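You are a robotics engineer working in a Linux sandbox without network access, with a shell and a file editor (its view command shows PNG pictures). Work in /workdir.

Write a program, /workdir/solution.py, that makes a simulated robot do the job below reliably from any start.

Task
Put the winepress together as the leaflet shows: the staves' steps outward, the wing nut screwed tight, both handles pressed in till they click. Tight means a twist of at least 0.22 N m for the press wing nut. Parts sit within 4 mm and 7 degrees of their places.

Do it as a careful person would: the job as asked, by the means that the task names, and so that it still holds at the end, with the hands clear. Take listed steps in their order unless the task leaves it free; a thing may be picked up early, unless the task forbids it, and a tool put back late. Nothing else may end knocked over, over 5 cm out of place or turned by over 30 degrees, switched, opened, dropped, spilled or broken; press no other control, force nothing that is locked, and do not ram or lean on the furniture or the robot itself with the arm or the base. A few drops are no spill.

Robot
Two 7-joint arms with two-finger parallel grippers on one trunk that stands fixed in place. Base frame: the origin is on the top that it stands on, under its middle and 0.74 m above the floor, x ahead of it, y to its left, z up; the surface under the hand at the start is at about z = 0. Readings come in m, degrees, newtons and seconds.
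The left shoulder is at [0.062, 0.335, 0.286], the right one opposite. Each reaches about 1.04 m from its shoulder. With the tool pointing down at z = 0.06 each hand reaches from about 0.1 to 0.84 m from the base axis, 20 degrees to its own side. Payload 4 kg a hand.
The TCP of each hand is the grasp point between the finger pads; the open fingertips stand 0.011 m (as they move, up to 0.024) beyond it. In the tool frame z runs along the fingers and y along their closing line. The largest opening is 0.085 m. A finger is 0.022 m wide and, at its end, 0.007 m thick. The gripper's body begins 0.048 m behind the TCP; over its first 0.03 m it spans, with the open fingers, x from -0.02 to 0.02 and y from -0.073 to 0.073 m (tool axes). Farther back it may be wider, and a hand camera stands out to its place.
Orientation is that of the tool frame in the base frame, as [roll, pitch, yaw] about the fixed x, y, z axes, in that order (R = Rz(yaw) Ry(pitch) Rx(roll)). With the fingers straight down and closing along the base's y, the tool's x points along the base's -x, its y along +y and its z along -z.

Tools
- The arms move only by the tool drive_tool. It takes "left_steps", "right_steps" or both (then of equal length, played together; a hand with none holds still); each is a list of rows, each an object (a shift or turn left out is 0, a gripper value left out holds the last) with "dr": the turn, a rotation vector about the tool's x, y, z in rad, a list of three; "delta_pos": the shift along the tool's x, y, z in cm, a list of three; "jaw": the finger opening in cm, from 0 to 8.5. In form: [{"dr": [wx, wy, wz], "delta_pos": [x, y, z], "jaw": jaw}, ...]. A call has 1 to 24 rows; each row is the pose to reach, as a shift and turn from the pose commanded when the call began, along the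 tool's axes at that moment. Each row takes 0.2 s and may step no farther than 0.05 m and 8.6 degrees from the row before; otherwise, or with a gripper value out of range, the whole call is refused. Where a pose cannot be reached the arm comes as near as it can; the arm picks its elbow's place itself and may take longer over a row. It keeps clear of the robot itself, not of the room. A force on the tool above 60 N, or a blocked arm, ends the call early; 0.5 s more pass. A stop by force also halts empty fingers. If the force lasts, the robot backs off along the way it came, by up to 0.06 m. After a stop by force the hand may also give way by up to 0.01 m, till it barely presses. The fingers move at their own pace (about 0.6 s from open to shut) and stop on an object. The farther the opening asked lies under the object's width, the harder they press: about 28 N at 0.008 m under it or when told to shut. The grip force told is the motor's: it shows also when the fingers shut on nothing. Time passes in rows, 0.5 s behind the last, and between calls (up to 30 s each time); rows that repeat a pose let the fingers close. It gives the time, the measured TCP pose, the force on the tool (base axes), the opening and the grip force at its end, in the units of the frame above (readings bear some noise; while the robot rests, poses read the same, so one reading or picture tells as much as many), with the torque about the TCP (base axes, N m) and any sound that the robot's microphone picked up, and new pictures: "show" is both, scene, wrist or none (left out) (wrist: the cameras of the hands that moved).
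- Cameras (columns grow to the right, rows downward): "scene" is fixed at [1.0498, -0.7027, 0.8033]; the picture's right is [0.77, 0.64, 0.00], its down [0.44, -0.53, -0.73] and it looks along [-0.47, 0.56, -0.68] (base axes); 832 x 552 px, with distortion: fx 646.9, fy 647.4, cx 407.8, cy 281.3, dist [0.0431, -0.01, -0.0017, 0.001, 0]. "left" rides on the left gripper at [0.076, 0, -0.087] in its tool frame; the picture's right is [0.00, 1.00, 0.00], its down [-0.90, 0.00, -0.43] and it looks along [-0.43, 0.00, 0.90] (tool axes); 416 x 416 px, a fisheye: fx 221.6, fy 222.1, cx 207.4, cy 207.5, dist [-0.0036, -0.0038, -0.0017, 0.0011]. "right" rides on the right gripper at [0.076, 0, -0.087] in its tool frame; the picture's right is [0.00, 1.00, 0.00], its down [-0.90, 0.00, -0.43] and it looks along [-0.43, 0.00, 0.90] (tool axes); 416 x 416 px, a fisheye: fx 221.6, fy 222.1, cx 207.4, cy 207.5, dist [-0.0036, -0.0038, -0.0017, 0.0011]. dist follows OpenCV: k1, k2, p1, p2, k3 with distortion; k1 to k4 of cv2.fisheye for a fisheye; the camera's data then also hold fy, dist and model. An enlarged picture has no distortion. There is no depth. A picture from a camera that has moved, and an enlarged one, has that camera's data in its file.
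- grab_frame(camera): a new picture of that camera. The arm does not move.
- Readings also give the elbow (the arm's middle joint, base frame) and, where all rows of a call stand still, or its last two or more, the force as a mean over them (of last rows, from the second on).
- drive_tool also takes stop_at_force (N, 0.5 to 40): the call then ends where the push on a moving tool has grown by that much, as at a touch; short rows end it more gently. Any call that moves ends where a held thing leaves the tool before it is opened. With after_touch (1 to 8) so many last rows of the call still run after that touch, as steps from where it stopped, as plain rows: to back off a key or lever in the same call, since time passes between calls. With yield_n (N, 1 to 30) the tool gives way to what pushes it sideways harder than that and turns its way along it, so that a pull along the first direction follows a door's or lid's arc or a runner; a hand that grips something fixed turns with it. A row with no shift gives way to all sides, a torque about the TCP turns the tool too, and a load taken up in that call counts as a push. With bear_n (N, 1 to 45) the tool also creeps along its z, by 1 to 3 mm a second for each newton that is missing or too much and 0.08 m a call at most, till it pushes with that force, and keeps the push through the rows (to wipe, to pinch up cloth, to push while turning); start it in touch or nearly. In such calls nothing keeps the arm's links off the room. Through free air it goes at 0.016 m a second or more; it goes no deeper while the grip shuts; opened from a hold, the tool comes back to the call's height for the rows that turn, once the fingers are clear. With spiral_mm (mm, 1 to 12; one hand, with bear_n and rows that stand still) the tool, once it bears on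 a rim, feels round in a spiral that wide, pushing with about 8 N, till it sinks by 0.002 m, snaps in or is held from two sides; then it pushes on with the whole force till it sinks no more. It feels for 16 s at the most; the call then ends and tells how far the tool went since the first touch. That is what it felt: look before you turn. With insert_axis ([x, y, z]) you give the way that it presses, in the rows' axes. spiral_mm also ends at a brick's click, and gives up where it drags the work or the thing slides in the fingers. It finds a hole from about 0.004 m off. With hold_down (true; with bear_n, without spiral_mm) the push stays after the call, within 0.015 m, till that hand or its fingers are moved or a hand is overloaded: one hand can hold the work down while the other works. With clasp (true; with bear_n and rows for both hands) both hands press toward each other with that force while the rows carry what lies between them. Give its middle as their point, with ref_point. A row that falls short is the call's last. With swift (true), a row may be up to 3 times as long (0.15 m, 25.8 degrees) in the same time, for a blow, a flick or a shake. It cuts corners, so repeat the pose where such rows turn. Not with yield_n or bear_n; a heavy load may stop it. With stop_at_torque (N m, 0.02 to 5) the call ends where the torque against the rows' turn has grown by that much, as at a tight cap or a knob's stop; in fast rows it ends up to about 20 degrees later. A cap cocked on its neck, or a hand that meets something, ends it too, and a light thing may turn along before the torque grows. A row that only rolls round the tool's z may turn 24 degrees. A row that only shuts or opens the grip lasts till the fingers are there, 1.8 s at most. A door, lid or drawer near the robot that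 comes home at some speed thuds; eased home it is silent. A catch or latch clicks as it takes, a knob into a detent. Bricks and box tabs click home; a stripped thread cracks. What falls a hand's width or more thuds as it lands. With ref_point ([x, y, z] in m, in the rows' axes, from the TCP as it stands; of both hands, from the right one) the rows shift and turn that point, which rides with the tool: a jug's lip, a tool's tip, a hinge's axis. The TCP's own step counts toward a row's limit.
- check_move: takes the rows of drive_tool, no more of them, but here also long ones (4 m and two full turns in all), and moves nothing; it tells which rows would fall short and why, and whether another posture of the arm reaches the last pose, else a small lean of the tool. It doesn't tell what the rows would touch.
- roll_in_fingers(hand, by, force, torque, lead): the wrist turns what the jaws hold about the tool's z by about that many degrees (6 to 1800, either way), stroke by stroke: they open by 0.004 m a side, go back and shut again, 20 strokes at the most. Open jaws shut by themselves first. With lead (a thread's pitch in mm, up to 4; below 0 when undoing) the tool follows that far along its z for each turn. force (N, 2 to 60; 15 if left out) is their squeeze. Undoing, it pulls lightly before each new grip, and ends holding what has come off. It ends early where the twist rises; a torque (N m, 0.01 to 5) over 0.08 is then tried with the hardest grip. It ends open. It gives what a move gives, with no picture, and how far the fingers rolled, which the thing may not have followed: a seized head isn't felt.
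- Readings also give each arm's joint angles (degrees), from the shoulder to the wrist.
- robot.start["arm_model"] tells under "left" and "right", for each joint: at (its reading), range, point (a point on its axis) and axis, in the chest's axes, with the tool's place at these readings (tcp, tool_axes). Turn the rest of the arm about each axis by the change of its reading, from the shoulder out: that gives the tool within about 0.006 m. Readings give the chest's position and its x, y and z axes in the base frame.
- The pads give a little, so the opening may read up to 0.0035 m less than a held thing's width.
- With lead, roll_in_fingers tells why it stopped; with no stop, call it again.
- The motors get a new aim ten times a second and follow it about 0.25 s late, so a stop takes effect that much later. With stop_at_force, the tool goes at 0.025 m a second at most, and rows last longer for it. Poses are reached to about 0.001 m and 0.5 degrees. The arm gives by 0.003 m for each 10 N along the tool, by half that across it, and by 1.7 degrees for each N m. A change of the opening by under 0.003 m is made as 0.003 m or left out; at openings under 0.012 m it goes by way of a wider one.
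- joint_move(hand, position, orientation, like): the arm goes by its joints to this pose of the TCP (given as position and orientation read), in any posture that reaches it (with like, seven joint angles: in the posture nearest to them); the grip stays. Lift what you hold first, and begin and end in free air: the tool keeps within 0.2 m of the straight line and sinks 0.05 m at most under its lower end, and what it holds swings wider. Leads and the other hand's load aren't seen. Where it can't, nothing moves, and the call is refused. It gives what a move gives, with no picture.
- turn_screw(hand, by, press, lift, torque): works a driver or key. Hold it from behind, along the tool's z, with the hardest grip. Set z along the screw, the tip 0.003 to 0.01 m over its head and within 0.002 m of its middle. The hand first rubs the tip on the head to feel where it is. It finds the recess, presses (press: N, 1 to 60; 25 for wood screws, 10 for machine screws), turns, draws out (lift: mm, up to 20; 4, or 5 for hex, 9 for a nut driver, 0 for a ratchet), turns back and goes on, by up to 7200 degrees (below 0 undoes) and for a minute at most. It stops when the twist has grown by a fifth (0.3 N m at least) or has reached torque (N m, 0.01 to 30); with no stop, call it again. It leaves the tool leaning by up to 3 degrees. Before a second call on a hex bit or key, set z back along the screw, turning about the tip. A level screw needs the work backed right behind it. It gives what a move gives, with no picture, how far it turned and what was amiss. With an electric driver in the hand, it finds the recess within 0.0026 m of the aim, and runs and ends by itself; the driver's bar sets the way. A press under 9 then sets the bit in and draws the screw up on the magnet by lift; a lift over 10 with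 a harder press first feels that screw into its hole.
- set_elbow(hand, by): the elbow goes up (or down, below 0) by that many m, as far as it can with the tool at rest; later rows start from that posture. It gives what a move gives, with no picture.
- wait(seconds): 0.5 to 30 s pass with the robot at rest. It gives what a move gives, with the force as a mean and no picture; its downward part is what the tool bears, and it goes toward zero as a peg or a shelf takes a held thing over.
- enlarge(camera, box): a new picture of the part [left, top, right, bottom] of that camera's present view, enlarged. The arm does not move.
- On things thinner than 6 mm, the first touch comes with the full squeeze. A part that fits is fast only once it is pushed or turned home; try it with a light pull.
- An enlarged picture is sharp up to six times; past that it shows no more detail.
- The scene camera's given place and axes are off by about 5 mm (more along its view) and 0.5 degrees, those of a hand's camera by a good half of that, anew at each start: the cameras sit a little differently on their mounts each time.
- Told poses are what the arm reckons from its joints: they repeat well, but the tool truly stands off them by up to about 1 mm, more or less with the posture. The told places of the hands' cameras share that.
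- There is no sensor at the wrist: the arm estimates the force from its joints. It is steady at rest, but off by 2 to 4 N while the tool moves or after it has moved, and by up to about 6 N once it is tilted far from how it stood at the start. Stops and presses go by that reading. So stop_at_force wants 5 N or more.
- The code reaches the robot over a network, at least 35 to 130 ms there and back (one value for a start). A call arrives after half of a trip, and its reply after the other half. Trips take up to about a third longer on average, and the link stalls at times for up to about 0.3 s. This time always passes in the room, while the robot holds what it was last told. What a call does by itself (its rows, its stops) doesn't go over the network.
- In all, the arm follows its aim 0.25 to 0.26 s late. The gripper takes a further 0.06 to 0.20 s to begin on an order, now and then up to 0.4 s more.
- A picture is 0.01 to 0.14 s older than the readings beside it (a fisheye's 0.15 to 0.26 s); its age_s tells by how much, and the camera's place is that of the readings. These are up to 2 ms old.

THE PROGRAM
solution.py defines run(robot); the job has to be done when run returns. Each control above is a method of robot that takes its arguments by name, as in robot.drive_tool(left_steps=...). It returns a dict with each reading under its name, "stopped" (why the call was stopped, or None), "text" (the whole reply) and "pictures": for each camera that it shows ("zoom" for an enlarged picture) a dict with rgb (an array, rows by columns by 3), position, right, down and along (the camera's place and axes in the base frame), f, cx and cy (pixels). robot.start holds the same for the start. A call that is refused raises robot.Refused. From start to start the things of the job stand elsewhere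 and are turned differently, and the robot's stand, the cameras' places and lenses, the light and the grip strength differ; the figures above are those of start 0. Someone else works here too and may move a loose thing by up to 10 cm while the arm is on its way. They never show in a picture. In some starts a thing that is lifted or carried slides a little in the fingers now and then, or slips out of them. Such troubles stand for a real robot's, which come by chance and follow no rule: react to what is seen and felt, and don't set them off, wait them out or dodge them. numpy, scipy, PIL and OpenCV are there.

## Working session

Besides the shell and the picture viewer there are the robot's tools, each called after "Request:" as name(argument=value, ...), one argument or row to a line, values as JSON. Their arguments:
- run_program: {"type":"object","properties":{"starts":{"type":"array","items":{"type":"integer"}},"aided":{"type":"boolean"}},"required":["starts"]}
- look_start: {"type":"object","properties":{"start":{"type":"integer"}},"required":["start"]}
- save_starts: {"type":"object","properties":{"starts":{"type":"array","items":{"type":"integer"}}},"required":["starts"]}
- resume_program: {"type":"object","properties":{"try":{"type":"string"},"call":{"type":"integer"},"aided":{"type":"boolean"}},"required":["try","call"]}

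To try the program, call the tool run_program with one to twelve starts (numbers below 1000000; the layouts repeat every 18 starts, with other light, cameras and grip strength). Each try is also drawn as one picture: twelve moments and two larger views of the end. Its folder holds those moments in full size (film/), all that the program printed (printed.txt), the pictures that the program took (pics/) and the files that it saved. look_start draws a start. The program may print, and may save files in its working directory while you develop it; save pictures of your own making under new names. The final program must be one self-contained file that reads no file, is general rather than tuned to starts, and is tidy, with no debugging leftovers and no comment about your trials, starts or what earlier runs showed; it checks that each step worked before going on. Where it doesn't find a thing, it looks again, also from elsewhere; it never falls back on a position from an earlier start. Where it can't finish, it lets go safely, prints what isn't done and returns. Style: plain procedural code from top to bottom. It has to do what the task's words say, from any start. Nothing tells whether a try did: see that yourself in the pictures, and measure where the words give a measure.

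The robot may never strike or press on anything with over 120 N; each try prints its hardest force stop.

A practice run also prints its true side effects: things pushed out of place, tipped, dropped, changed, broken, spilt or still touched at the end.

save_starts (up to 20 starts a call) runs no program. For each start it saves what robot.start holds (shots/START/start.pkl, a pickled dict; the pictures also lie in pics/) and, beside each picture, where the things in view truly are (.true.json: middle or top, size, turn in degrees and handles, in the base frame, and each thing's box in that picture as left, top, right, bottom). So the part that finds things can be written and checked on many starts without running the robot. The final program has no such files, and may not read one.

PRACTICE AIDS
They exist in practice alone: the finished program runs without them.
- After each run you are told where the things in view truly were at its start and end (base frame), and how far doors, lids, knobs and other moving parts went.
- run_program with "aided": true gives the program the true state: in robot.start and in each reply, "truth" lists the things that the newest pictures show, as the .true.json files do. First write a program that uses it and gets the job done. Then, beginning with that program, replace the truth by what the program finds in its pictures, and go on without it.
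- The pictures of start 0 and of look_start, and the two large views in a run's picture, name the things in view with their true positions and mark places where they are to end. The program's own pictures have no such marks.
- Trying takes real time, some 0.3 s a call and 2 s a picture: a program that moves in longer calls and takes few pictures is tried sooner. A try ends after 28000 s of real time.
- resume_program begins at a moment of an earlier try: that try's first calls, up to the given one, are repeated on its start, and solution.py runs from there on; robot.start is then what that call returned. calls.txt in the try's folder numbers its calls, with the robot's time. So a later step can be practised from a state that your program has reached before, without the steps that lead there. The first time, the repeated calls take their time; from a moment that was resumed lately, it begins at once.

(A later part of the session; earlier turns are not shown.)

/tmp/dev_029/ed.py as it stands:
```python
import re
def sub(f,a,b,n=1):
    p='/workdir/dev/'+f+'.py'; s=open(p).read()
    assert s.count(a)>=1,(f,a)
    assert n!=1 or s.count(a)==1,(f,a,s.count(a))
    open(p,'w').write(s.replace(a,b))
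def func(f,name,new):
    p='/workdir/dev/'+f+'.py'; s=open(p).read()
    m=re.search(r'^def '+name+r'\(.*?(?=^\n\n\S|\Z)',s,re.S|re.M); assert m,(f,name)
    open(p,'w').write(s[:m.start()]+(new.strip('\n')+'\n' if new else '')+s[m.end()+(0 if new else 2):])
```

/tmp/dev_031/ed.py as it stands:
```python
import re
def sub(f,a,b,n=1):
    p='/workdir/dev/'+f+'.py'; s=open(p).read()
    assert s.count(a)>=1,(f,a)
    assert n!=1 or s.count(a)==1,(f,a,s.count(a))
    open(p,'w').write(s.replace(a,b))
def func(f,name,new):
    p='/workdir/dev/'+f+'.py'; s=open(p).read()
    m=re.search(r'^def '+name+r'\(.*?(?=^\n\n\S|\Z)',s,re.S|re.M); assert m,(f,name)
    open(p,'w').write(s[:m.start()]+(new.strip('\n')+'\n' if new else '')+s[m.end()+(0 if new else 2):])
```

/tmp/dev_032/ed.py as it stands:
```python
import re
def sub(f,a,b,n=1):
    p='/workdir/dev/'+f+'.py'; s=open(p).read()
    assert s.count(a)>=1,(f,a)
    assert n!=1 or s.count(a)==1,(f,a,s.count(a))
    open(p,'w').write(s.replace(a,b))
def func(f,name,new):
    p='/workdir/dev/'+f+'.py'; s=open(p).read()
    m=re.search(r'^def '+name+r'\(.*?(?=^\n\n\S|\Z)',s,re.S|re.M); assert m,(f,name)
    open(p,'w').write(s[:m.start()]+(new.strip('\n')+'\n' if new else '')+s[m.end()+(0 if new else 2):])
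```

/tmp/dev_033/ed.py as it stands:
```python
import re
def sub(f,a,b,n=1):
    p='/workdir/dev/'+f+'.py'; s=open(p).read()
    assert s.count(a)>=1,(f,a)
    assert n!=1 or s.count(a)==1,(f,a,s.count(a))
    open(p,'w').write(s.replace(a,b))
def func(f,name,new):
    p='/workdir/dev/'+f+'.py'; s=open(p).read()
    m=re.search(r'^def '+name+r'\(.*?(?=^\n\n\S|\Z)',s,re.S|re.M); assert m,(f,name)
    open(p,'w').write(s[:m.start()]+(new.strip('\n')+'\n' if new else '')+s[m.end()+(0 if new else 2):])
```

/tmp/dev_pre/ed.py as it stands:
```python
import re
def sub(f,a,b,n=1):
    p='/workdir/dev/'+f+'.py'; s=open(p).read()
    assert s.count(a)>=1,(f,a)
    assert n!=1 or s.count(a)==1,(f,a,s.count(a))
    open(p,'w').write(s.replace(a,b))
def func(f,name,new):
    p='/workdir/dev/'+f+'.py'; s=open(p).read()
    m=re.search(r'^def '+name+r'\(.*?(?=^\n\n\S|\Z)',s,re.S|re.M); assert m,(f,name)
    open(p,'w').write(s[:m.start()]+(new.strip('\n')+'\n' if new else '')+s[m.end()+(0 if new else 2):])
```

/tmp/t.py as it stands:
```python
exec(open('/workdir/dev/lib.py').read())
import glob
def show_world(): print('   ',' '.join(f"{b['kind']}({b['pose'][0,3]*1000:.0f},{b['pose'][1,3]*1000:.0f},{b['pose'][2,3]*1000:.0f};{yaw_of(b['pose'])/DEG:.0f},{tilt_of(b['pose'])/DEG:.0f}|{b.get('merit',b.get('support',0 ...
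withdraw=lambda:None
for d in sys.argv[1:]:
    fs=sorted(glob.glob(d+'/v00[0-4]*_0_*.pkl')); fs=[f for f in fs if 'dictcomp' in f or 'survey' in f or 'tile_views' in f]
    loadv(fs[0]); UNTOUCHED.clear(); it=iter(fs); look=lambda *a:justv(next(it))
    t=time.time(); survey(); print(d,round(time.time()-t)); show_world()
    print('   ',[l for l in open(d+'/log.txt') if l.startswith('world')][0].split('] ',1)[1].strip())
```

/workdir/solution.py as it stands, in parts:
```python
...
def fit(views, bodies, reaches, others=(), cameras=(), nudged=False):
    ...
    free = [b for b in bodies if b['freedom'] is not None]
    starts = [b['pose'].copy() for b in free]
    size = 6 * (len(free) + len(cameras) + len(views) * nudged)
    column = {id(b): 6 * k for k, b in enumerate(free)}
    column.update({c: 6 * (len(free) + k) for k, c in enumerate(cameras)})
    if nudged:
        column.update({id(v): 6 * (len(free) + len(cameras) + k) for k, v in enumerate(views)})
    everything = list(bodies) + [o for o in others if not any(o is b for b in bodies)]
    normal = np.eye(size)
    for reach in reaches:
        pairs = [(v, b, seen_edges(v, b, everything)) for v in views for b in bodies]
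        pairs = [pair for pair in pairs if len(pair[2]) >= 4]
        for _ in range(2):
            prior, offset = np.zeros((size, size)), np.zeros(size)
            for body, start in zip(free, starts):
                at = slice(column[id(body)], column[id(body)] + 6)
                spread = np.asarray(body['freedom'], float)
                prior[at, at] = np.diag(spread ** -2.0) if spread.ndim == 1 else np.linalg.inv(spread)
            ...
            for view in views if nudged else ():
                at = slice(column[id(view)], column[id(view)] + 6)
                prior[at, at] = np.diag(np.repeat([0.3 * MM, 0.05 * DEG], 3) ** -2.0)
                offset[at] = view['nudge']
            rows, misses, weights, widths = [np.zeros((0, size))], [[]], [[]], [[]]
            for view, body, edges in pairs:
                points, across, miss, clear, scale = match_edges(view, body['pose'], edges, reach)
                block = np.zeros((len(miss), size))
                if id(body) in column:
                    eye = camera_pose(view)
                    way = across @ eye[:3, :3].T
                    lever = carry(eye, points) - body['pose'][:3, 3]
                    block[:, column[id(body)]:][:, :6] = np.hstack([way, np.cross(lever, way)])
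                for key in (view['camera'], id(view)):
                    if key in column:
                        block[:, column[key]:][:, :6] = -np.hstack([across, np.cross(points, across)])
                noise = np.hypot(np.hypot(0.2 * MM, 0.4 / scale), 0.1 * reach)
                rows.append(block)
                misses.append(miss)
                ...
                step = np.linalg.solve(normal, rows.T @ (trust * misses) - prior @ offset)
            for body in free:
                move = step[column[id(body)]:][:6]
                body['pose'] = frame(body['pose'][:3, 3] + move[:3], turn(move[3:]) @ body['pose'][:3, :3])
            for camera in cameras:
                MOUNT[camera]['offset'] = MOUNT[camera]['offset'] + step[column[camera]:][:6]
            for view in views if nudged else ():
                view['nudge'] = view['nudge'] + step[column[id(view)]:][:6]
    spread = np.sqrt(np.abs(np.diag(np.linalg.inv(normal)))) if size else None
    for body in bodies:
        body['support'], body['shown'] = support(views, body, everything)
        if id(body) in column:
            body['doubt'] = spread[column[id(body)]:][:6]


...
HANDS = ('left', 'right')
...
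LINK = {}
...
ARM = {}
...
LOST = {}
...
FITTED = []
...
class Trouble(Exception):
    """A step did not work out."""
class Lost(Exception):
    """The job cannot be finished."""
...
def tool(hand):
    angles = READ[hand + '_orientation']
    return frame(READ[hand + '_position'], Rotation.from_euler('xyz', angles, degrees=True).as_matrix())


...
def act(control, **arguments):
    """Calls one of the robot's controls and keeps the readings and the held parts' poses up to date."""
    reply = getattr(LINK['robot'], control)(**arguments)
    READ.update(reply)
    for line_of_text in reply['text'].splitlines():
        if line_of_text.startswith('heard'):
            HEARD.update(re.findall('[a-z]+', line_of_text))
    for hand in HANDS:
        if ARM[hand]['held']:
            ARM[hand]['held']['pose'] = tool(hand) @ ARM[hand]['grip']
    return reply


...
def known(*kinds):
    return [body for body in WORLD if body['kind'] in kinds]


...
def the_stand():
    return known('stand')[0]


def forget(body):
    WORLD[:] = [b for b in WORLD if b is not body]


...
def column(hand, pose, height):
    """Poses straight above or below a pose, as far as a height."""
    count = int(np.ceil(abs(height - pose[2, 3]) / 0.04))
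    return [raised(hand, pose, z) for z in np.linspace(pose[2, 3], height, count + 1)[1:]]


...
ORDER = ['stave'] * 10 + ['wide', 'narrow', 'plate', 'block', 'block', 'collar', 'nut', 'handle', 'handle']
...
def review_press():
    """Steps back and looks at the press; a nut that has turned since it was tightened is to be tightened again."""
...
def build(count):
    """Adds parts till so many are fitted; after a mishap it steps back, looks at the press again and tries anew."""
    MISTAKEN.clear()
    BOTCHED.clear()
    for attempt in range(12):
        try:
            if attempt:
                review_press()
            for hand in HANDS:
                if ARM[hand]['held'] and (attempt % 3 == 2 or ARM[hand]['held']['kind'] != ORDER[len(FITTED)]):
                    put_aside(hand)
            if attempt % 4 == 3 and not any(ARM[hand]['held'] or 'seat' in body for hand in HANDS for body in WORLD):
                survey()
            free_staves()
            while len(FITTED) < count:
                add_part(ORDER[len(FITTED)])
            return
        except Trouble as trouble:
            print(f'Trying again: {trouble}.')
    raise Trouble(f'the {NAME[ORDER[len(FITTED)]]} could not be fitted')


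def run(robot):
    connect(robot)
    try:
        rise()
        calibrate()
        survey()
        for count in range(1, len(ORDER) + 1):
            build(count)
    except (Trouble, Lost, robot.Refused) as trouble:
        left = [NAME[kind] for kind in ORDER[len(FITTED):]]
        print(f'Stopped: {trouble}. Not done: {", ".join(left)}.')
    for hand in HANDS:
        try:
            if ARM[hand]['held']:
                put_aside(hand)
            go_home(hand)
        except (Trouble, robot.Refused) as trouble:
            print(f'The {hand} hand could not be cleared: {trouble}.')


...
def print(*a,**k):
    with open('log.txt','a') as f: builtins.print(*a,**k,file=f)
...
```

View /workdir/pics/m.png

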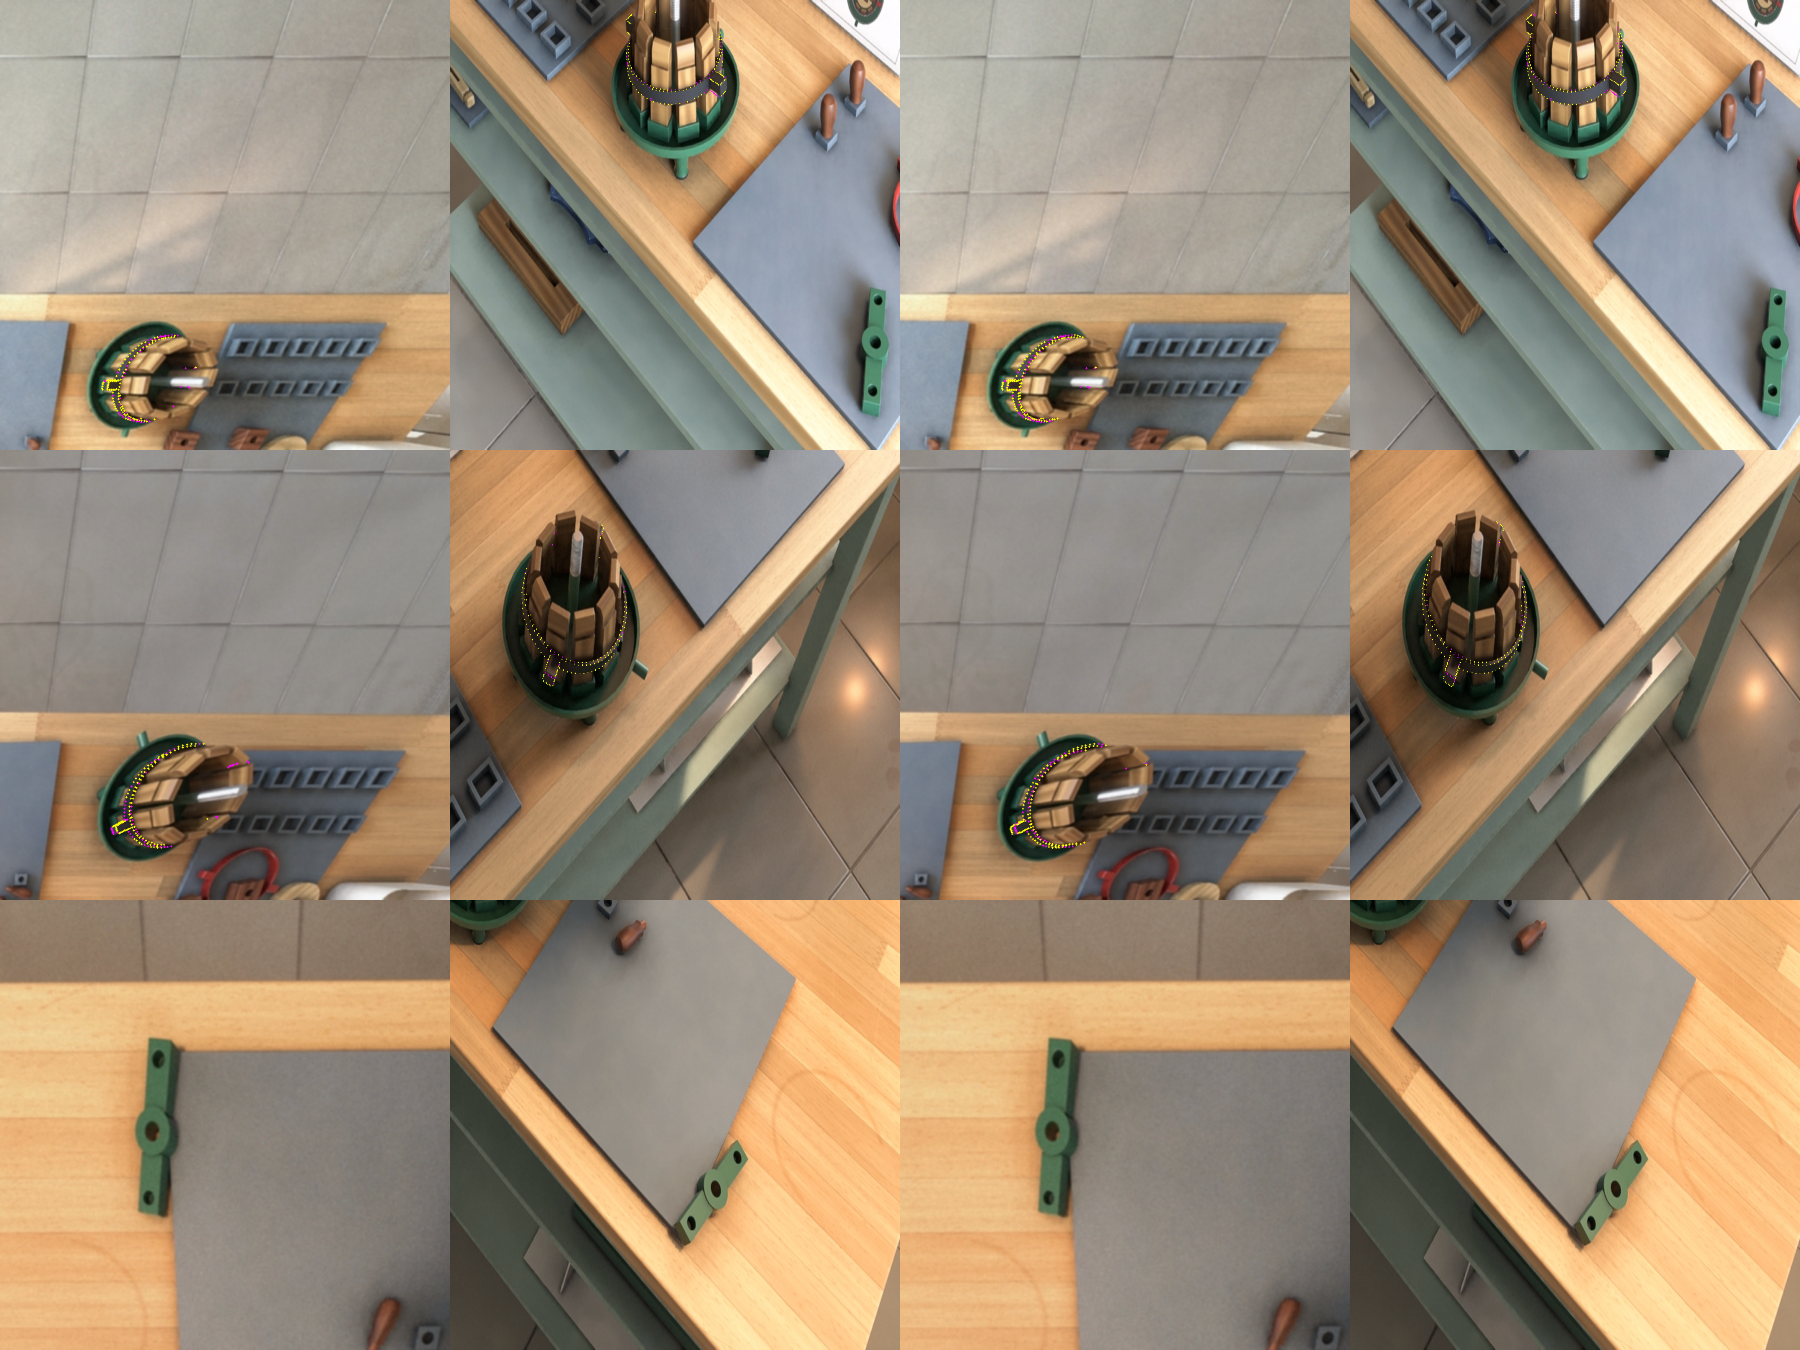

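```bash
cd /workdir/runs; for k in 13 15 17 20 23; do grep "^DROP 1" 033_start$k/log.txt; done; sed -n '483,488p' 033_start20/calls.txt | cut -c1-150; sed -n '455,459p' 033_start23/calls.txt | cut -c1-150; ls 033_start17 033_start15| grep -v -E "^(v0|d0|d1|state)"; cat > /workdir/dev/z_res.py <<'EOF'

import resource
_b1=build; ONCE=[1]
def build(count):
    if ONCE:
        ONCE.clear(); kind=ORDER[len(FITTED)]
        for h in HANDS: ARM[h]['aim']=tool(h)
        forget(known(kind)[0]); LOST[kind]=the_stand()['pose'][:3,3]+.19*Z
        review_press()
    if count>UPTO: raise Lost('enough')
    _b1(count); print('rss',resource.getrusage(0).ru_maxrss//1024)
UPTO=13
EOF
cd /workdir; EXTRA=z_res dev/mk 033_start20/state10; tail -3 solution.py; (while true; do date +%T; free -m | sed -n 2p; ps -eo rss,pcpu,args --sort=-rss | head -4 | cut -c1-120; sleep 60; done > /tmp/mem.log 2>&1 &) ; echo
```

```text
DROP 11 narrow [485s #368 1519r] [599.52 -53.77 196.82] low 190 r 0
DROP 10 wide [573s #377 2229r] [502.03 -26.03 197.45] low 190 r 1
DROP 11 narrow [789s #447 2809r] [563.21  18.17 196.18] low 189 r 1
DROP 10 wide [807s #485 2991r] [529.91   6.96 198.09] low 191 r 0
DROP 11 narrow [780s #457 2877r] [586.89 -23.72 196.3 ] low 189 r 1
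483 802.9 s drive_tool
484 804.1 s drive_tool
485 806.8 s drive_tool
486 808.8 s drive_tool
487 812.3 s drive_tool
488 813.4 s drive_tool
455 775.3 s drive_tool
456 777.1 s drive_tool
457 780.2 s drive_tool
458 782.2 s drive_tool
459 784.9 s drive_tool
033_start15:
calls.txt
drop04.jpg
drop10.jpg
film
film.png
log.txt
pics
printed.txt
solution.py

033_start17:
drop02.jpg
drop11.jpg
log.txt
pics
printed.txt
solution.py
2458 lines
    _b1(count); print('rss',resource.getrusage(0).ru_maxrss//1024)
UPTO=13
RESUME='/workdir/runs/033_start20/state10.pkl'
```

Request:
resume_program(
  try="033_start20",
  call=485,
)

```text
start 20: the program ran to its end; ended at 1006 s after 142 calls; force stops 0; side effects: none; picture: runs/034_start20/film.png
truly, at the start (base frame, m): winepress stand middle [0.521, 0.005, 0.088], turned -84.0 degrees; oak stave middle [0.585, -0.417, 0.058], turned 0.0 degrees; oak stave middle [0.585, -0.361, 0.058], turned 0.0 degrees; oak stave middle [0.585, -0.305, 0.058], turned 0.0 degrees; oak stave middle [0.585, -0.249, 0.058], turned 0.0 degrees; oak stave middle [0.585, -0.193, 0.058], turned 0.0 degrees; oak stave middle [0.515, -0.417, 0.058], turned 0.0 degrees; oak stave middle [0.515, -0.361, 0.058], turned 0.0 degrees; oak stave middle [0.515, -0.305, 0.058], turned 0.0 degrees; oak stave middle [0.515, -0.249, 0.058], turned 0.0 degrees; oak stave middle [0.515, -0.193, 0.058], turned 0.0 degrees; press plate middle [0.375, -0.387, 0.031], turned 90.0 degrees; press block middle [0.415, -0.285, 0.021], turned 90.0 degrees; press block middle [0.408, -0.147, 0.017], turned -92.0 degrees; thrust collar middle [0.268, -0.276, 0.005], turned -81.0 degrees; wide hoop middle [0.549, 0.231, 0.015], turned 89.0 degrees
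truly, at the end (base frame, m): winepress stand middle [0.521, 0.005, 0.088], turned -84.0 degrees; oak stave middle [0.479, -0.016, 0.086], turned -156.0 degrees; oak stave middle [0.502, -0.042, 0.086], turned -120.0 degrees; oak stave middle [0.493, 0.048, 0.086], turned 131.0 degrees; oak stave middle [0.524, 0.062, 0.086], turned 95.0 degrees; oak stave middle [0.558, 0.055, 0.086], turned 61.0 degrees; oak stave middle [0.476, 0.018, 0.086], turned 168.0 degrees; oak stave middle [0.536, -0.049, 0.086], turned -84.0 degrees; oak stave middle [0.567, -0.035, 0.086], turned -48.0 degrees; oak stave middle [0.584, -0.005, 0.086], turned -10.0 degrees; oak stave middle [0.581, 0.029, 0.086], turned 25.0 degrees; press plate middle [0.53, 0.006, 0.077], turned 128.0 degrees; press block middle [0.415, -0.285, 0.021], turned 90.0 degrees; press block middle [0.408, -0.147, 0.017], turned -92.0 degrees; thrust collar middle [0.268, -0.276, 0.005], turned -81.0 degrees; wide hoop middle [0.53, 0.006, 0.083], turned 96.0 degrees
```

```bash
cd /workdir/runs; cut -c1-220 034_start20/log.txt; tail -30 /tmp/mem.log
```

```text
  review [813s #472 1343r] JAMMED
== 10 wide [813s #472 1343r]
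world [813s #484 1372r] wide(529,4,81;-86,7|0.94) {}
  study [845s #497 1412r] [529.43   5.33  79.94] up [-0.1   0.05  0.99] low 63.9 0.87
  take [845s #497 1413r] left [521.72  85.91 109.69] cost 1.1 crowd 0.1 lean 7,12 w 13 jaw 25 
  watch [860s #504 1442r] [1.01 0.34 0.3 ] [-0.11 -0.53 -0.19] st [0. 0.] 0.0 wide=0.77/327
  legs 340@188
  watch [870s #511 1481r] [-0.41  0.36 -1.72] [-0.46  0.15 -0.33] st [0. 0.] 0.0 wide=0.84/557
  aside [877s #515 1495r]
  sight [890s #521 1516r] True [ 0.21  0.21 -0.44] [ -0.06   0.22 179.22] z 8.0 tilt 0 0.87
  take [890s #521 1516r] right [ 357.16 -210.78   34.59] cost 1.1 crowd 0.0 lean 0,0 w 13 jaw 25 
  watch [900s #528 1536r] [-0.82 -0.18 -1.24] [-0.16 -0.16 -0.56] st [0. 0.] 0.0 wide=0.83/534
  legs 97@130 132@191
  watch [909s #534 1559r] [-0.27  0.3   0.42] [ 0.45 -0.26  0.48] st [0.52 0.17] -0.1 wide=0.87/576 stand=0.84/2485
  watch [912s #538 1569r] [ 0.4  -0.71 -0.11] [-0.01  0.17 -0.18] st [-0.7   0.23] 0.0 wide=0.82/858 stand=0.79/3500
  push [919s #540 1584r] True [0.04 0.21 0.38] F [-1.4  1.7  4.7] o 0.014 q [  0  58 -59  81  50  69  32]
  seat [922s #544 1595r] True [-0.04 -0.18 -0.13] [ 0.36  0.35 -0.12] st [-0.3 -0. ] wide=0.79/279 stand=0.87/2483
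rss 244
== 11 narrow [922s #544 1595r]
  sight [935s #550 1616r] True [ 0.29  1.23 -0.09] [ 0.05 -0.04 -0.35] z 8.0 tilt 0 0.92
  take [935s #550 1616r] left [405.65 431.45  34.58] cost 0.4 crowd 0.0 lean 0,0 w 14 jaw 26 
  watch [945s #557 1633r] [-0.67 -0.39  0.19] [ 0.44 -0.19  0.03] st [0. 0.] 0.0 narrow=0.94/223
  legs 116@40 211@84 191@188
  watch [955s #564 1655r] [ 0.68  1.12 -0.49] [-0.25  0.2  -1.16] st [0.41 0.25] -0.0 narrow=0.94/288 stand=0.78/1915
  watch [956s #568 1662r] [-0.22  0.08 -0.46] [ 0.03 -0.05  0.18] st [-0.42 -0.44] -0.1 narrow=0.93/309 stand=0.81/2126
  push [961s #570 1673r] True [-0.07 -0.33  0.9 ] F [-0.9 -0.1  4.5] o 0.014 q [ 28  54 -30  57  24  74  32]
  seat [963s #574 1682r] True [ 0.75 -0.17  0.64] [ 0.06  0.09 -0.94] st [ 0.14 -0.44] narrow=0.86/326 stand=0.85/2031
rss 244
== 12 plate [963s #574 1682r]
  sight [974s #580 1700r] True [-0.5  -0.28 -1.01] [-0.05 -0.01  4.  ] z 8.0 tilt 0 0.92
  take [974s #580 1700r] right [ 375.49 -387.11   68.28] cost 0.2 crowd 0.0 lean 0,0 w 30 jaw 42 
  watch [983s #587 1716r] [0.14 0.21 0.21] [ 0.16  0.3  -0.  ] st [0. 0.] 0.0 plate=0.96/286
  legs 276@55 148@190
  watch [990s #593 1732r] [-0.49 -0.48  0.07] [ 0.   -0.05 -0.  ] st [0.52 0.65] -0.0 plate=0.96/281 stand=0.83/1446
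  watch [991s #596 1736r] [ 0.88  0.03 -0.57] [-0.05  0.26  0.  ] st [ 0.14 -0.07] 0.1 plate=0.96/305 stand=0.80/1109
  push [998s #598 1756r] True [ 0.13 -0.51 -2.2 ] F [ 0.3  0.3 -0.5] o 0.03 q [ 16  53 -43  70  35  70 -22]
  seat [1000s #602 1763r] True [ 0.61 -0.08  0.29] [-0.02 -0.17  0.11] st [-0.28 -0.01] plate=0.92/149 stand=0.87/2189
rss 244
Stopped: enough. Not done: press block, press block, thrust collar, wing nut, handle, handle.
END [1006s #605 1772r] 13 stand [530.01   6.78   0.  ] [  0.     0.   -83.85]
    stave r 54.4 z 36.5 tilt 0.7 yaw 107.1;    stave r 55.3 z 36.7 tilt 0.3 yaw 145.2;    stave r 55.4 z 36.5 tilt 0.2 yaw 71.7;    stave r 55.4 z 36.9 tilt 0.4 yaw -179.9;    stave r 55.5 z 36.8 tilt 0.6 yaw 35.9;    st
01:30:23
Mem:            3984         555        3396          13         313        3429
  RSS %CPU COMMAND
16212  0.4 /process_api --firecracker-init --addr 0.0.0.0:2024 --max-ws-buffer-size 32768 --block-local-connections --lo
01:31:23
Mem:            3984         522        3420          13         325        3462
  RSS %CPU COMMAND
15676  0.4 /process_api --firecracker-init --addr 0.0.0.0:2024 --max-ws-buffer-size 32768 --block-local-connections --lo
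01:32:23
Mem:            3984         522        3408          13         338        3462
  RSS %CPU COMMAND
01:33:23
Mem:            3984         523        3411          13         334        3461
  RSS %CPU COMMAND
01:34:23
Mem:            3984         404        3523          13         341        3580
  RSS %CPU COMMAND
15656  0.4 /process_api --firecracker-init --addr 0.0.0.0:2024 --max-ws-buffer-size 32768 --block-local-connections --lo
```

View /workdir/runs/034_start20/final.jpg

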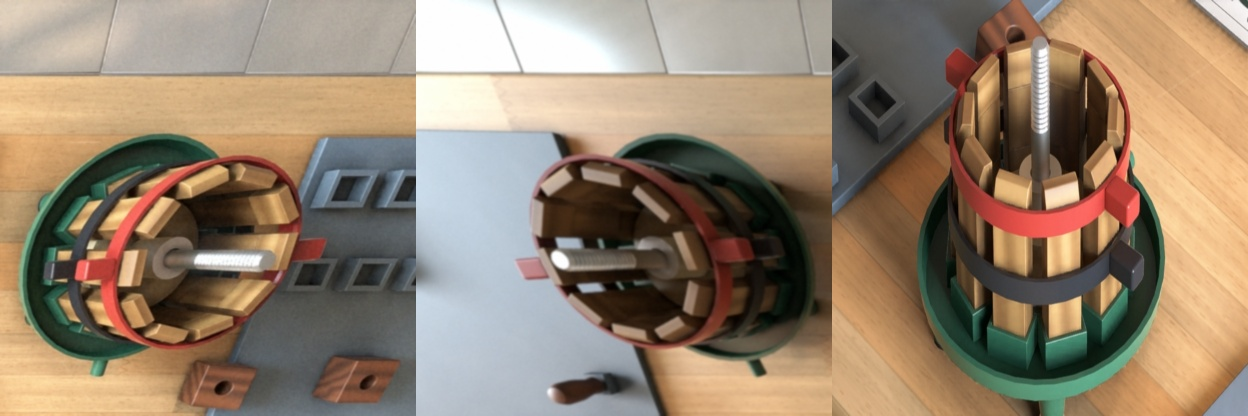

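```bash
cd /workdir; dev/mk final; awk 'length>120' solution.py | wc -l; sed -n 1,385p solution.py
```

```text
2318 lines
0
"""Assembles the winepress kit: staves, hoops, plate, blocks, collar, wing nut and handles.

Lengths are in metres, angles in radians unless a name says degrees, poses are 4 x 4 matrices.
Parts are found by matching edge models of them to the camera pictures.
"""
import functools
import re

import cv2
import numpy as np
from scipy.spatial.transform import Rotation

X, Y, Z = np.eye(3)
MM = 0.001
DEG = np.pi / 180


# ---------------------------------------------------------------- poses

def frame(position=(0, 0, 0), rotation=None):
    pose = np.eye(4)
    pose[:3, 3] = position
    if rotation is not None:
        pose[:3, :3] = rotation
    return pose


def turn(vector):
    return Rotation.from_rotvec(np.asarray(vector, float)).as_matrix()


def turn_vector(rotation):
    return Rotation.from_matrix(rotation[:3, :3]).as_rotvec()


def upright(position, yaw=0.0):
    return frame(position, turn(Z * yaw))


def inverse(pose):
    return frame(-pose[:3, :3].T @ pose[:3, 3], pose[:3, :3].T)


def carry(pose, points):
    return np.asarray(points, float) @ pose[:3, :3].T + pose[:3, 3]


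def shifted(pose, shift):
    return frame(pose[:3, 3] + shift, pose[:3, :3])


def unit(vector):
    vector = np.asarray(vector, float)
    return vector / np.maximum(np.linalg.norm(vector, axis=-1, keepdims=True), 1e-12)


def wrap(angle, period=2 * np.pi):
    return (angle + period / 2) % period - period / 2


def heading(vector):
    return float(np.arctan2(vector[1], vector[0]))


def level(angle):
    return np.array([np.cos(angle), np.sin(angle), 0.0])


def yaw_of(pose):
    return heading(pose[:3, 0])


def angle_between(a, b):
    return float(np.arccos(np.clip(unit(a) @ unit(b), -1, 1)))


def tilt_of(pose):
    return angle_between(pose[:3, 2], Z)


def swing(a, b):
    """The shortest turn that takes direction a to direction b."""
    axis = np.cross(a, b)
    if np.linalg.norm(axis) < 1e-9:
        axis = np.cross(a, X if abs(unit(a)[0]) < 0.9 else Y)
    return turn(unit(axis) * angle_between(a, b))


def distance(a, b):
    return float(np.linalg.norm(np.asarray(a) - np.asarray(b)))


# ---------------------------------------------------------------- edge models
# A model holds edge samples (point and tangent), turned profiles whose outline depends on the
# view, and convex solids that hide what is behind them. Its sizes are given in millimetres.

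def line(a, b, step=3.0):
    a, b = np.array(a, float), np.array(b, float)
    count = max(1, int(round(distance(a, b) / step)) - 1)
    points = a + np.outer(np.arange(1, count + 1) / (count + 1), b - a)
    return np.hstack([points * MM, np.tile(unit(b - a), (count, 1))])


def path(points, step=3.0):
    return np.vstack([line(a, b, step) for a, b in zip(points[:-1], points[1:])])


def rectangle(x0, x1, y0, y1, z, step=3.0):
    return path([(x0, y0, z), (x1, y0, z), (x1, y1, z), (x0, y1, z), (x0, y0, z)], step)


def circle(radius, z, count, x=0.0):
    a = (np.arange(count) + 0.5) * 2 * np.pi / count
    points = np.column_stack([x + radius * np.cos(a), radius * np.sin(a), np.full(count, z)])
    return np.hstack([points * MM, np.column_stack([-np.sin(a), np.cos(a), 0 * a])])


def spun(edges, angle):
    return np.hstack([edges[:, :3] @ turn(Z * angle).T, edges[:, 3:] @ turn(Z * angle).T])


def box(x0, x1, y0, y1, z0, z1, pose=np.eye(4)):
    middle = np.array([x0 + x1, y0 + y1, z0 + z1]) * MM / 2
    half = np.abs([x1 - x0, y1 - y0, z1 - z0]) * MM / 2
    return dict(middle=carry(pose, middle), normals=np.vstack([pose[:3, :3].T, -pose[:3, :3].T]),
                reach=np.tile(half, 2), radius=np.linalg.norm(half))


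def drum(radius, z0, z1, pose=np.eye(4), sides=16):
    normals = np.array([level(2 * np.pi * k / sides) for k in range(sides)] + [Z, -Z])
    side = radius * MM * np.cos(np.pi / sides)
    half = abs(z1 - z0) * MM / 2
    return dict(middle=carry(pose, Z * (z0 + z1) * MM / 2), normals=normals @ pose[:3, :3].T,
                reach=np.array([side] * sides + [half, half]), radius=np.hypot(radius * MM, half))


def ring_wall(inner, outer, z0, z1, pieces=20):
    half = inner * np.tan(np.pi / pieces)
    far = np.sqrt(outer ** 2 - half ** 2)
    return [box(inner, far, -half, half, z0, z1, upright((0, 0, 0), 2 * np.pi * k / pieces))
            for k in range(pieces)]


def make_model(edges, solids, profiles=()):
    """profiles: pairs of (radius, height) points of a surface turned about the part's z."""
    rows = []
    for (r0, z0), (r1, z1) in profiles:
        samples = line((r0, 0, z0), (r1, 0, z1), 2.5)
        rows.append(samples[:, [0, 2, 3, 5]])
    edges = np.vstack(edges)
    turned = np.vstack(rows) if rows else np.zeros((0, 4))
    points = np.vstack([edges[:, :3]] + [circle(r / MM, z / MM, 8)[:, :3] for r, z in turned[:, :2]])
    middle = (points.min(0) + points.max(0)) / 2
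    return dict(edges=edges, turned=turned, solids=list(solids), points=points, middle=middle,
                radius=np.linalg.norm(points - middle, axis=1).max())


def outline(model, eye):
    """Edge samples of a model as seen from eye, both in the part's own frame."""
    r, z, dr, dz = model['turned'].T
    if len(r) == 0:
        return model['edges']
    cosine = (r + (eye[2] - z) * dr / dz) / max(np.hypot(eye[0], eye[1]), 1e-9)
    keep = np.abs(cosine) < 0.9
    r, z, dr, dz, cosine = r[keep], z[keep], dr[keep], dz[keep], cosine[keep]
    rows = [model['edges']]
    for side in (1, -1):
        a = heading(eye) + side * np.arccos(cosine)
        rows.append(np.column_stack([r * np.cos(a), r * np.sin(a), z, dr * np.cos(a), dr * np.sin(a), dz]))
    return np.vstack(rows)


def placed(solids, pose):
    return [dict(s, middle=carry(pose, s['middle']), normals=s['normals'] @ pose[:3, :3].T) for s in solids]


def joined(model, part, pose):
    """A model with a part fixed to it at a pose."""
    rotation = pose[:3, :3]
    edges = np.hstack([carry(pose, part['edges'][:, :3]), part['edges'][:, 3:] @ rotation.T])
    both = dict(model, edges=np.vstack([model['edges'], edges]), solids=model['solids'] + placed(part['solids'], pose),
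                points=np.vstack([model['points'], carry(pose, part['points'])]))
    if np.hypot(*pose[:2, 3]) < 2 * MM:
        both['turned'] = np.vstack([model['turned'], part['turned'] + (0, pose[2, 3], 0, 0)])
    both['radius'] = np.linalg.norm(both['points'] - model['middle'], axis=1).max()
    return both


def hidden(points, eye, solids, slack=0.4 * MM):
    """Which points have a solid, shrunk by slack, between them and the eye."""
    covered = np.zeros(len(points), bool)
    if not solids or not len(points):
        return covered
    rays = points - eye
    length = np.linalg.norm(rays, axis=1)
    rays = rays / length[:, None]
    middles = np.array([s['middle'] for s in solids]) - eye
    radii = np.array([s['radius'] for s in solids]) - min(slack, 0)
    along = rays @ middles.T
    near = ((middles ** 2).sum(1) - along ** 2 < radii ** 2) & (along < length[:, None] + radii)
    for k in np.flatnonzero(near.any(0)):
        solid, index = solids[k], np.flatnonzero(near[:, k] & ~covered)
        slope = rays[index] @ solid['normals'].T
        slope[np.abs(slope) < 1e-9] = 1e-9
        cut = (solid['reach'] - slack + solid['normals'] @ middles[k]) / slope
        enter = np.where(slope < 0, cut, 0).max(1)
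        leave = np.where(slope > 0, cut, length[index, None]).min(1)
        covered[index[enter < np.minimum(leave, length[index])]] = True
    return covered


def gap(points, solids, most=0.03):
    """How near the points come to the solids, up to most; below 0 they are inside one."""
    if not solids:
        return most
    middles = np.array([s['middle'] for s in solids])
    outside = np.maximum(0, np.maximum(points.min(0) - middles, middles - points.max(0)))
    bounds = np.linalg.norm(outside, axis=1) - [s['radius'] for s in solids]
    for k in np.argsort(bounds):
        if bounds[k] > most:
            break
        solid = solids[k]
        beyond = (points - solid['middle']) @ solid['normals'].T - solid['reach']
        least = beyond.max(1).min()
        if 0 < least < most and len(solid['reach']) == 6:
            least = np.linalg.norm(np.maximum(beyond, 0), axis=1).min()
        most = min(most, least)
    return most


# ---------------------------------------------------------------- the kit and the hand
# A part's origin is the middle of its underside; a handle's is the tip of its peg.

SOCKET_RADIUS, SOCKET_FLOOR, SOCKET_TOP, SPINDLE_TOP = 55.45 * MM, 36 * MM, 54.3 * MM, 176.4 * MM
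STAVE_TOP, MAT_TOP = 136 * MM, 8 * MM
HOLDERS = [(x, 56 * k) for x in (55, 125) for k in range(-2, 3)]
NAME = dict(stave='stave', wide='wide hoop', narrow='narrow hoop', plate='press plate', block='press block',
            collar='thrust collar', nut='wing nut', handle='handle')
HOOPS = ('wide', 'narrow')
HANDLE_PROFILE = [(4.3, 0), (4.9, 1.5), (4.9, 11.2), (8.9, 11.8), (8.2, 17), (10.5, 31), (11, 44), (7.8, 51.5)]


def stand_model():
    socket = np.vstack([rectangle(46.8, 64.1, -12.1, 12.1, 54.3, 4),
                        path([(50, -15.4, 54.3), (67.6, -15.4, 54.3), (67.6, 15.4, 54.3), (50, 15.4, 54.3)], 4)])
    edges = [circle(89.8, 48.4, 80), circle(86, 48.4, 80), circle(5.1, 176.4, 12)]
    solids = [drum(6.55, 54, 175), drum(49, 36, 54.3, sides=10), drum(88, 25, 36)]
    for k in range(10):
        place = upright((0, 0, 0), k * 36 * DEG)
        edges.append(spun(socket, k * 36 * DEG))
        solids += [box(64.3, 67.6, -15.4, 15.4, 36, 54.3, place), box(46.8, 67.6, 12.3, 15.4, 36, 54.3, place),
                   box(46.8, 67.6, -15.4, -12.3, 36, 54.3, place)]
    return make_model(edges, solids + ring_wall(86, 90.5, 30, 48.4), [((6.55, 57), (6.55, 171))])


def spout_model():
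    return make_model([circle(5.3, 14, 14)], [drum(5.3, -4, 14)], [((5.3, -1), (5.3, 15))])


def stave_model():
    side = [(-8.5, 0), (8.5, 0), (8.5, 39.8), (5.2, 39.8), (5.2, 78), (2.25, 78), (2.25, 92.5),
            (-1.8, 100), (-8.5, 100), (-8.5, 0)]
    edges = [path([(x, y, z) for x, z in side], 2.5) for y in (-12, 12)]
    edges += [line((x, -12, z), (x, 12, z), 2.5) for x, z in side[:-1]]
    edges += [path([(x, -12, z), (-8.5, -12, z), (-8.5, 12, z), (x, 12, z)], 2.5) for x, z in (side[3], side[5])]
    return make_model(edges, [box(-8.5, x, -12, 12, 0, z) for x, z in side[2:8:2] + [side[7]]])


def walls(x0, x1, y0, y1, high):
    return ([box(x0 * s, x1 * s, -y1, y1, 0, high) for s in (1, -1)]
            + [box(-x1, x1, y0 * s, y1 * s, 0, high) for s in (1, -1)])


def holder_model():
    return make_model([rectangle(-14, 14, -17.5, 17.5, 10, 7)], walls(9.6, 14, 13, 17.5, 10))


def cup_model():
    return dict(block_model(11, 9.5, 5.75), solids=walls(5, 11, 5, 11, 9.5))


def hoop_model(inner, outer, tip, half, high):
    lug = np.vstack([path([(outer + 1, -half, z), (tip, -half, z), (tip, half, z), (outer + 1, half, z)], 2)
                     for z in (0, high)])
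    edges = [circle(r, z, 80) for r in (inner, outer) for z in (0, 14)] + [lug, spun(lug, np.pi)]
    lugs = [box(s * (inner + 1), s * tip, -half, half, 0, high) for s in (1, -1)]
    return make_model(edges, ring_wall(inner, outer, 0, 14, 30) + lugs)


def plate_model():
    edges = [circle(44, 12.6, 70), circle(44, 0, 70), circle(15, 45, 30), circle(6.9, 45, 20)]
    return make_model(edges, [drum(44, 0, 12.6), drum(15, 0, 45)], [((15, 14), (15, 45))])


def block_model(half, high, hole):
    edges = [rectangle(-half, half, -half, half, z, 2.5) for z in (0, high)] + [circle(hole, high, 20)]
    edges += [line((i * half, j * half, 0), (i * half, j * half, high), 2.5) for i in (1, -1) for j in (1, -1)]
    return make_model(edges, [box(-half, half, -half, half, 0, high)])


def collar_model():
    return make_model([circle(19, 9, 50), circle(19, 0, 50), circle(8, 9, 24)], [drum(19, 0, 9)])


def nut_model():
    arm = np.vstack([path([(14, -9.65, z), (57.6, -9.65, z), (57.6, 9.65, z), (14, 9.65, z)], 2.5)
                     for z in (0, 15.8)] + [circle(5.1, 15.8, 16, 46)])
    edges = [arm, spun(arm, np.pi), circle(16, 18, 40), circle(6.6, 18, 20), circle(16, 0, 40)]
    return make_model(edges, [box(-57.6, 57.6, -9.65, 9.65, 0, 15.8), drum(16, 0, 18)], [((16, 0), (16, 18))])


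def handle_model():
    edges = [circle(4.3, 0, 10), circle(8.9, 11.5, 20), circle(7.8, 51.5, 18)]
    solids = [drum(4.6, 0, 12), drum(8.2, 11.5, 51), drum(10.2, 30, 45)]
    pieces = list(zip(HANDLE_PROFILE[:-1], HANDLE_PROFILE[1:]))
    return make_model(edges, solids, pieces[1:2] + pieces[3:])


def mat_model(long, wide, fixture, places):
    mat = make_model([rectangle(-long, long, -wide, wide, 8, 8)], [box(-long, long, -wide, wide, -20, 8)])
    for x, y in places:
        mat = joined(mat, fixture, frame((x * MM, y * MM, MAT_TOP)))
    return mat


def leaflet_model():
    sheet = path([(0, -208, 10), (0, 208, 10), (-152, 208, 261), (-152, -208, 261), (0, -208, 10)], 10)
    foot = [line((-15, y, 3), (-185, y, 3), 10) for y in (-208, 208)]
    slope = frame((0, 0, 10 * MM), turn(Y * -np.arctan2(152, 251)))
    return make_model([sheet] + foot, [box(-8, 0, -214, 214, 0, 294, slope), box(-190, 0, -208, 208, -20, 3)])


def tub_model():
    edges = [line((-115, s * 84, 70), (115, s * 84, 70), 8) for s in (1, -1)]
    edges += [line((s * 133, -66, 70), (s * 133, 66, 70), 8) for s in (1, -1)]
    return make_model(edges, [box(-133, 133, -84, 84, 0, 70), box(-110, 110, -70, 70, 0, 100)])


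MODEL = dict(stand=stand_model(), spout=spout_model(), stave=stave_model(), plate=plate_model(),
             wide=hoop_model(63.9, 66.35, 86.7, 6.7, 13.4), narrow=hoop_model(60.8, 63.6, 83.3, 6.9, 14),
             block=block_model(21.75, 25, 7.45), collar=collar_model(), nut=nut_model(), handle=handle_model(),
             rack=mat_model(163, 139, holder_model(), HOLDERS),
             mat=mat_model(163, 148.5, cup_model(), [(-56, -105), (-121, -105)]),
             leaflet=leaflet_model(), tub=tub_model())


def fingertip(opening):
    """How far the fingertips stand beyond the TCP."""
    return 12 * MM + 0.93 * (np.sqrt((57.15 * MM) ** 2 - (opening / 2 - 4.9 * MM) ** 2) - 43.05 * MM)


def hand_boxes(opening):
    """The gripper as boxes in the tool frame, from the pads to the camera."""
    u, t = opening / 2 / MM, fingertip(opening) / MM
    boxes = [box(-x, x, s * y0, s * y1, z0, z1) for x, y0, y1, z0, z1 in
             ((11, u, u + 6.5, t - 37.5, t), (8, u + 6.5, u + 13, t - 42, t - 6)) for s in (1, -1)]
    pins = np.array([(0, 12.7, -72), (0, u + 7.5, t - 43), (0, u + 26, t - 49), (0, 62 + 0.12 * u, -63 - 0.57 * u)])
    for side in (pins, pins * (1, -1, 1)):
        for a, b, x in zip(side[:-1], side[1:], (18, 15, 14)):
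            boxes.append(box(-x, x, -7, 7, -4, distance(a, b) + 4, frame(a * MM, swing(Z, b - a))))
    return boxes + [box(-19, 19, -43, 43, -100, -47), box(-36, 36, -36, 36, -200, -100),
                    box(-42, 42, -42, 42, -340, -200), box(-56, -36, -17, 17, -118, -80),
                    box(35, 84, -45, 45, -162, -140), box(62, 99, -15, 15, -116, -80)]


def skin(boxes, step):
    """Points on the surfaces of boxes."""
    points = []
    for solid in boxes:
        axes = [np.linspace(-half, half, 2 + int(2 * half / step)) for half in solid['reach'][:3]]
        grid = np.stack(np.meshgrid(*axes, indexing='ij'), -1)
        outer = np.ones(grid.shape[:3], bool)
        outer[1:-1, 1:-1, 1:-1] = False
        points.append(solid['middle'] + grid[outer] @ solid['normals'][:3])
    return np.vstack(points)


@functools.lru_cache(64)
def hand_points(opening):
    """Points on the gripper's surface, with a margin round the wrist and the camera."""
    boxes = hand_boxes(opening)
    rear = [dict(solid, reach=solid['reach'] + 4 * MM) for solid in boxes[11:]]
    return np.vstack([skin(boxes[:4], 7 * MM), skin(boxes[4:11], 10 * MM), skin(rear, 15 * MM)])
```

```bash
cd /workdir; python3 - <<'EOF'
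import ast,re
s=open('solution.py').read(); t=ast.parse(s)
names=[n.name for n in t.body if isinstance(n,(ast.FunctionDef,ast.ClassDef))]
for n in t.body:
    if isinstance(n,ast.Assign):
        for x in n.targets:
            names+=[y.id for y in ast.walk(x) if isinstance(y,ast.Name)]
for n in names:
    if len(re.findall(r'\b'+n+r'\b',s))<2: print('unused',n)
for k in sorted(set(re.findall(r"\['(\w+)'\]",s))):
    if len(re.findall(r"'"+k+r"'|\b"+k+r"=",s))<2: print('key once',k)
EOF
grep -n "#" solution.py | cut -c1-150
```

```text
key once along
key once arm_model
key once cx
key once cy
key once doubt
key once down
key once point
key once rgb
key once text
key once zoom
18:# ---------------------------------------------------------------- poses
93:# ---------------------------------------------------------------- edge models
94:# A model holds edge samples (point and tangent), turned profiles whose outline depends on the
95:# view, and convex solids that hide what is behind them. Its sizes are given in millimetres.
231:# ---------------------------------------------------------------- the kit and the hand
232:# A part's origin is the middle of its underside; a handle's is the tip of its peg.
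386:# ---------------------------------------------------------------- pictures and edge fitting
594:# ---------------------------------------------------------------- arms
808:# ---------------------------------------------------------------- looking
855:# ---------------------------------------------------------------- searching the table
865:# The black hoop shows fewer of its edges than the other parts do.
868:# The ways a part can rest: its pitch, its roll about its own z, and the range and step of its yaw, in degrees.
879:# Turns about a part's own x and z, in degrees, after which it looks much the same.
881:# What a part may lie on: the table, a mat, the rack's holders, the stand's rim and its sockets; or the press.
1458:# ---------------------------------------------------------------- planning grips and ways
1460:# Where a part can be pinched: the point between the pads, the heading of the closing line in degrees,
1461:# the width there, how far the fingertips reach beyond the point (mm), and a cost for poorer pinches.
1471:# A thin part slips away unless the fingertips come right down beside it.
1778:# ---------------------------------------------------------------- taking and setting down
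1923:# ---------------------------------------------------------------- building the press
1926:# Heights over the table: where a part comes to rest when it is put on, and where it first meets the press.
```

```bash
cd /workdir/dev; cat > /tmp/e1.py <<'EOF'
exec(open('/workdir/dev/ed.py').read())
sub('d_fit',"""    spread = np.sqrt(np.abs(np.diag(np.linalg.inv(normal)))) if size else None
""","")
sub('d_fit',"""        if id(body) in column:
            body['doubt'] = spread[column[id(body)]:][:6]
""","")
sub('d_fit',"""    normal = np.eye(size)
""","")
sub('e_arm',"""    reply = getattr(LINK['robot'], control)(**arguments)
""","""    try:
        reply = getattr(LINK['robot'], control)(**arguments)
    except LINK['robot'].Refused as refusal:
        raise Trouble(f'{control} was refused: {refusal}') from refusal
""")
sub('h_task',"except (Trouble, Lost, robot.Refused) as trouble:","except (Trouble, Lost) as trouble:")
sub('h_task',"except (Trouble, robot.Refused) as trouble:","except Trouble as trouble:")
EOF
python3 /tmp/e1.py; cd /workdir; dev/mk final; grep -n "doubt'" solution.py; cd runs; python3 /tmp/t.py 033_start14 | cut -c1-400; cp /workdir/solution.py /tmp/final_035.py; cp -r /workdir/dev /tmp/dev_035
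```

```text
2317 lines
033_start14 15
    stand(485,46,-0;84,0|0.98) mat(560,325,0;-0,0|0.76) rack(561,-254,0;1,0|0.51) leaflet(364,96,-0;-1,0|0.76) tub(367,-528,0;-0,0|0.94) plate(464,-334,9;-1,0|1.30) collar(366,-240,1;0,0|1.25) block(524,-212,8;33,2|1.21) block(512,-120,8;82,1|1.14) nut(661,481,7;128,8|1.10) narrow(475,380,9;90,0|1.05) handle(465,277,16;-46,84|1.02) wide(650,244,8;3,0|0.97) handle(445,286,14;-100,82|0.95) {}
    stand(485,46,-0;84,0|0.98) mat(560,325,0;-0,0|0.77) rack(561,-253,0;1,0|0.52) leaflet(364,96,-0;-1,0|0.77) tub(374,-528,0;-0,0|0.97) plate(464,-334,9;-1,0|1.31) collar(366,-240,1;0,0|1.27) block(524,-212,8;33,2|1.21) block(512,-120,8;82,2|1.14) nut(661,481,7;128,8|1.11) narrow(474,380,9;90,0|1.05) handle(465,277,16;-47,84|1.03) handle(445,286,15;-101,83|1.00) wide(650,244,8;-177,0|0.97) {}
```

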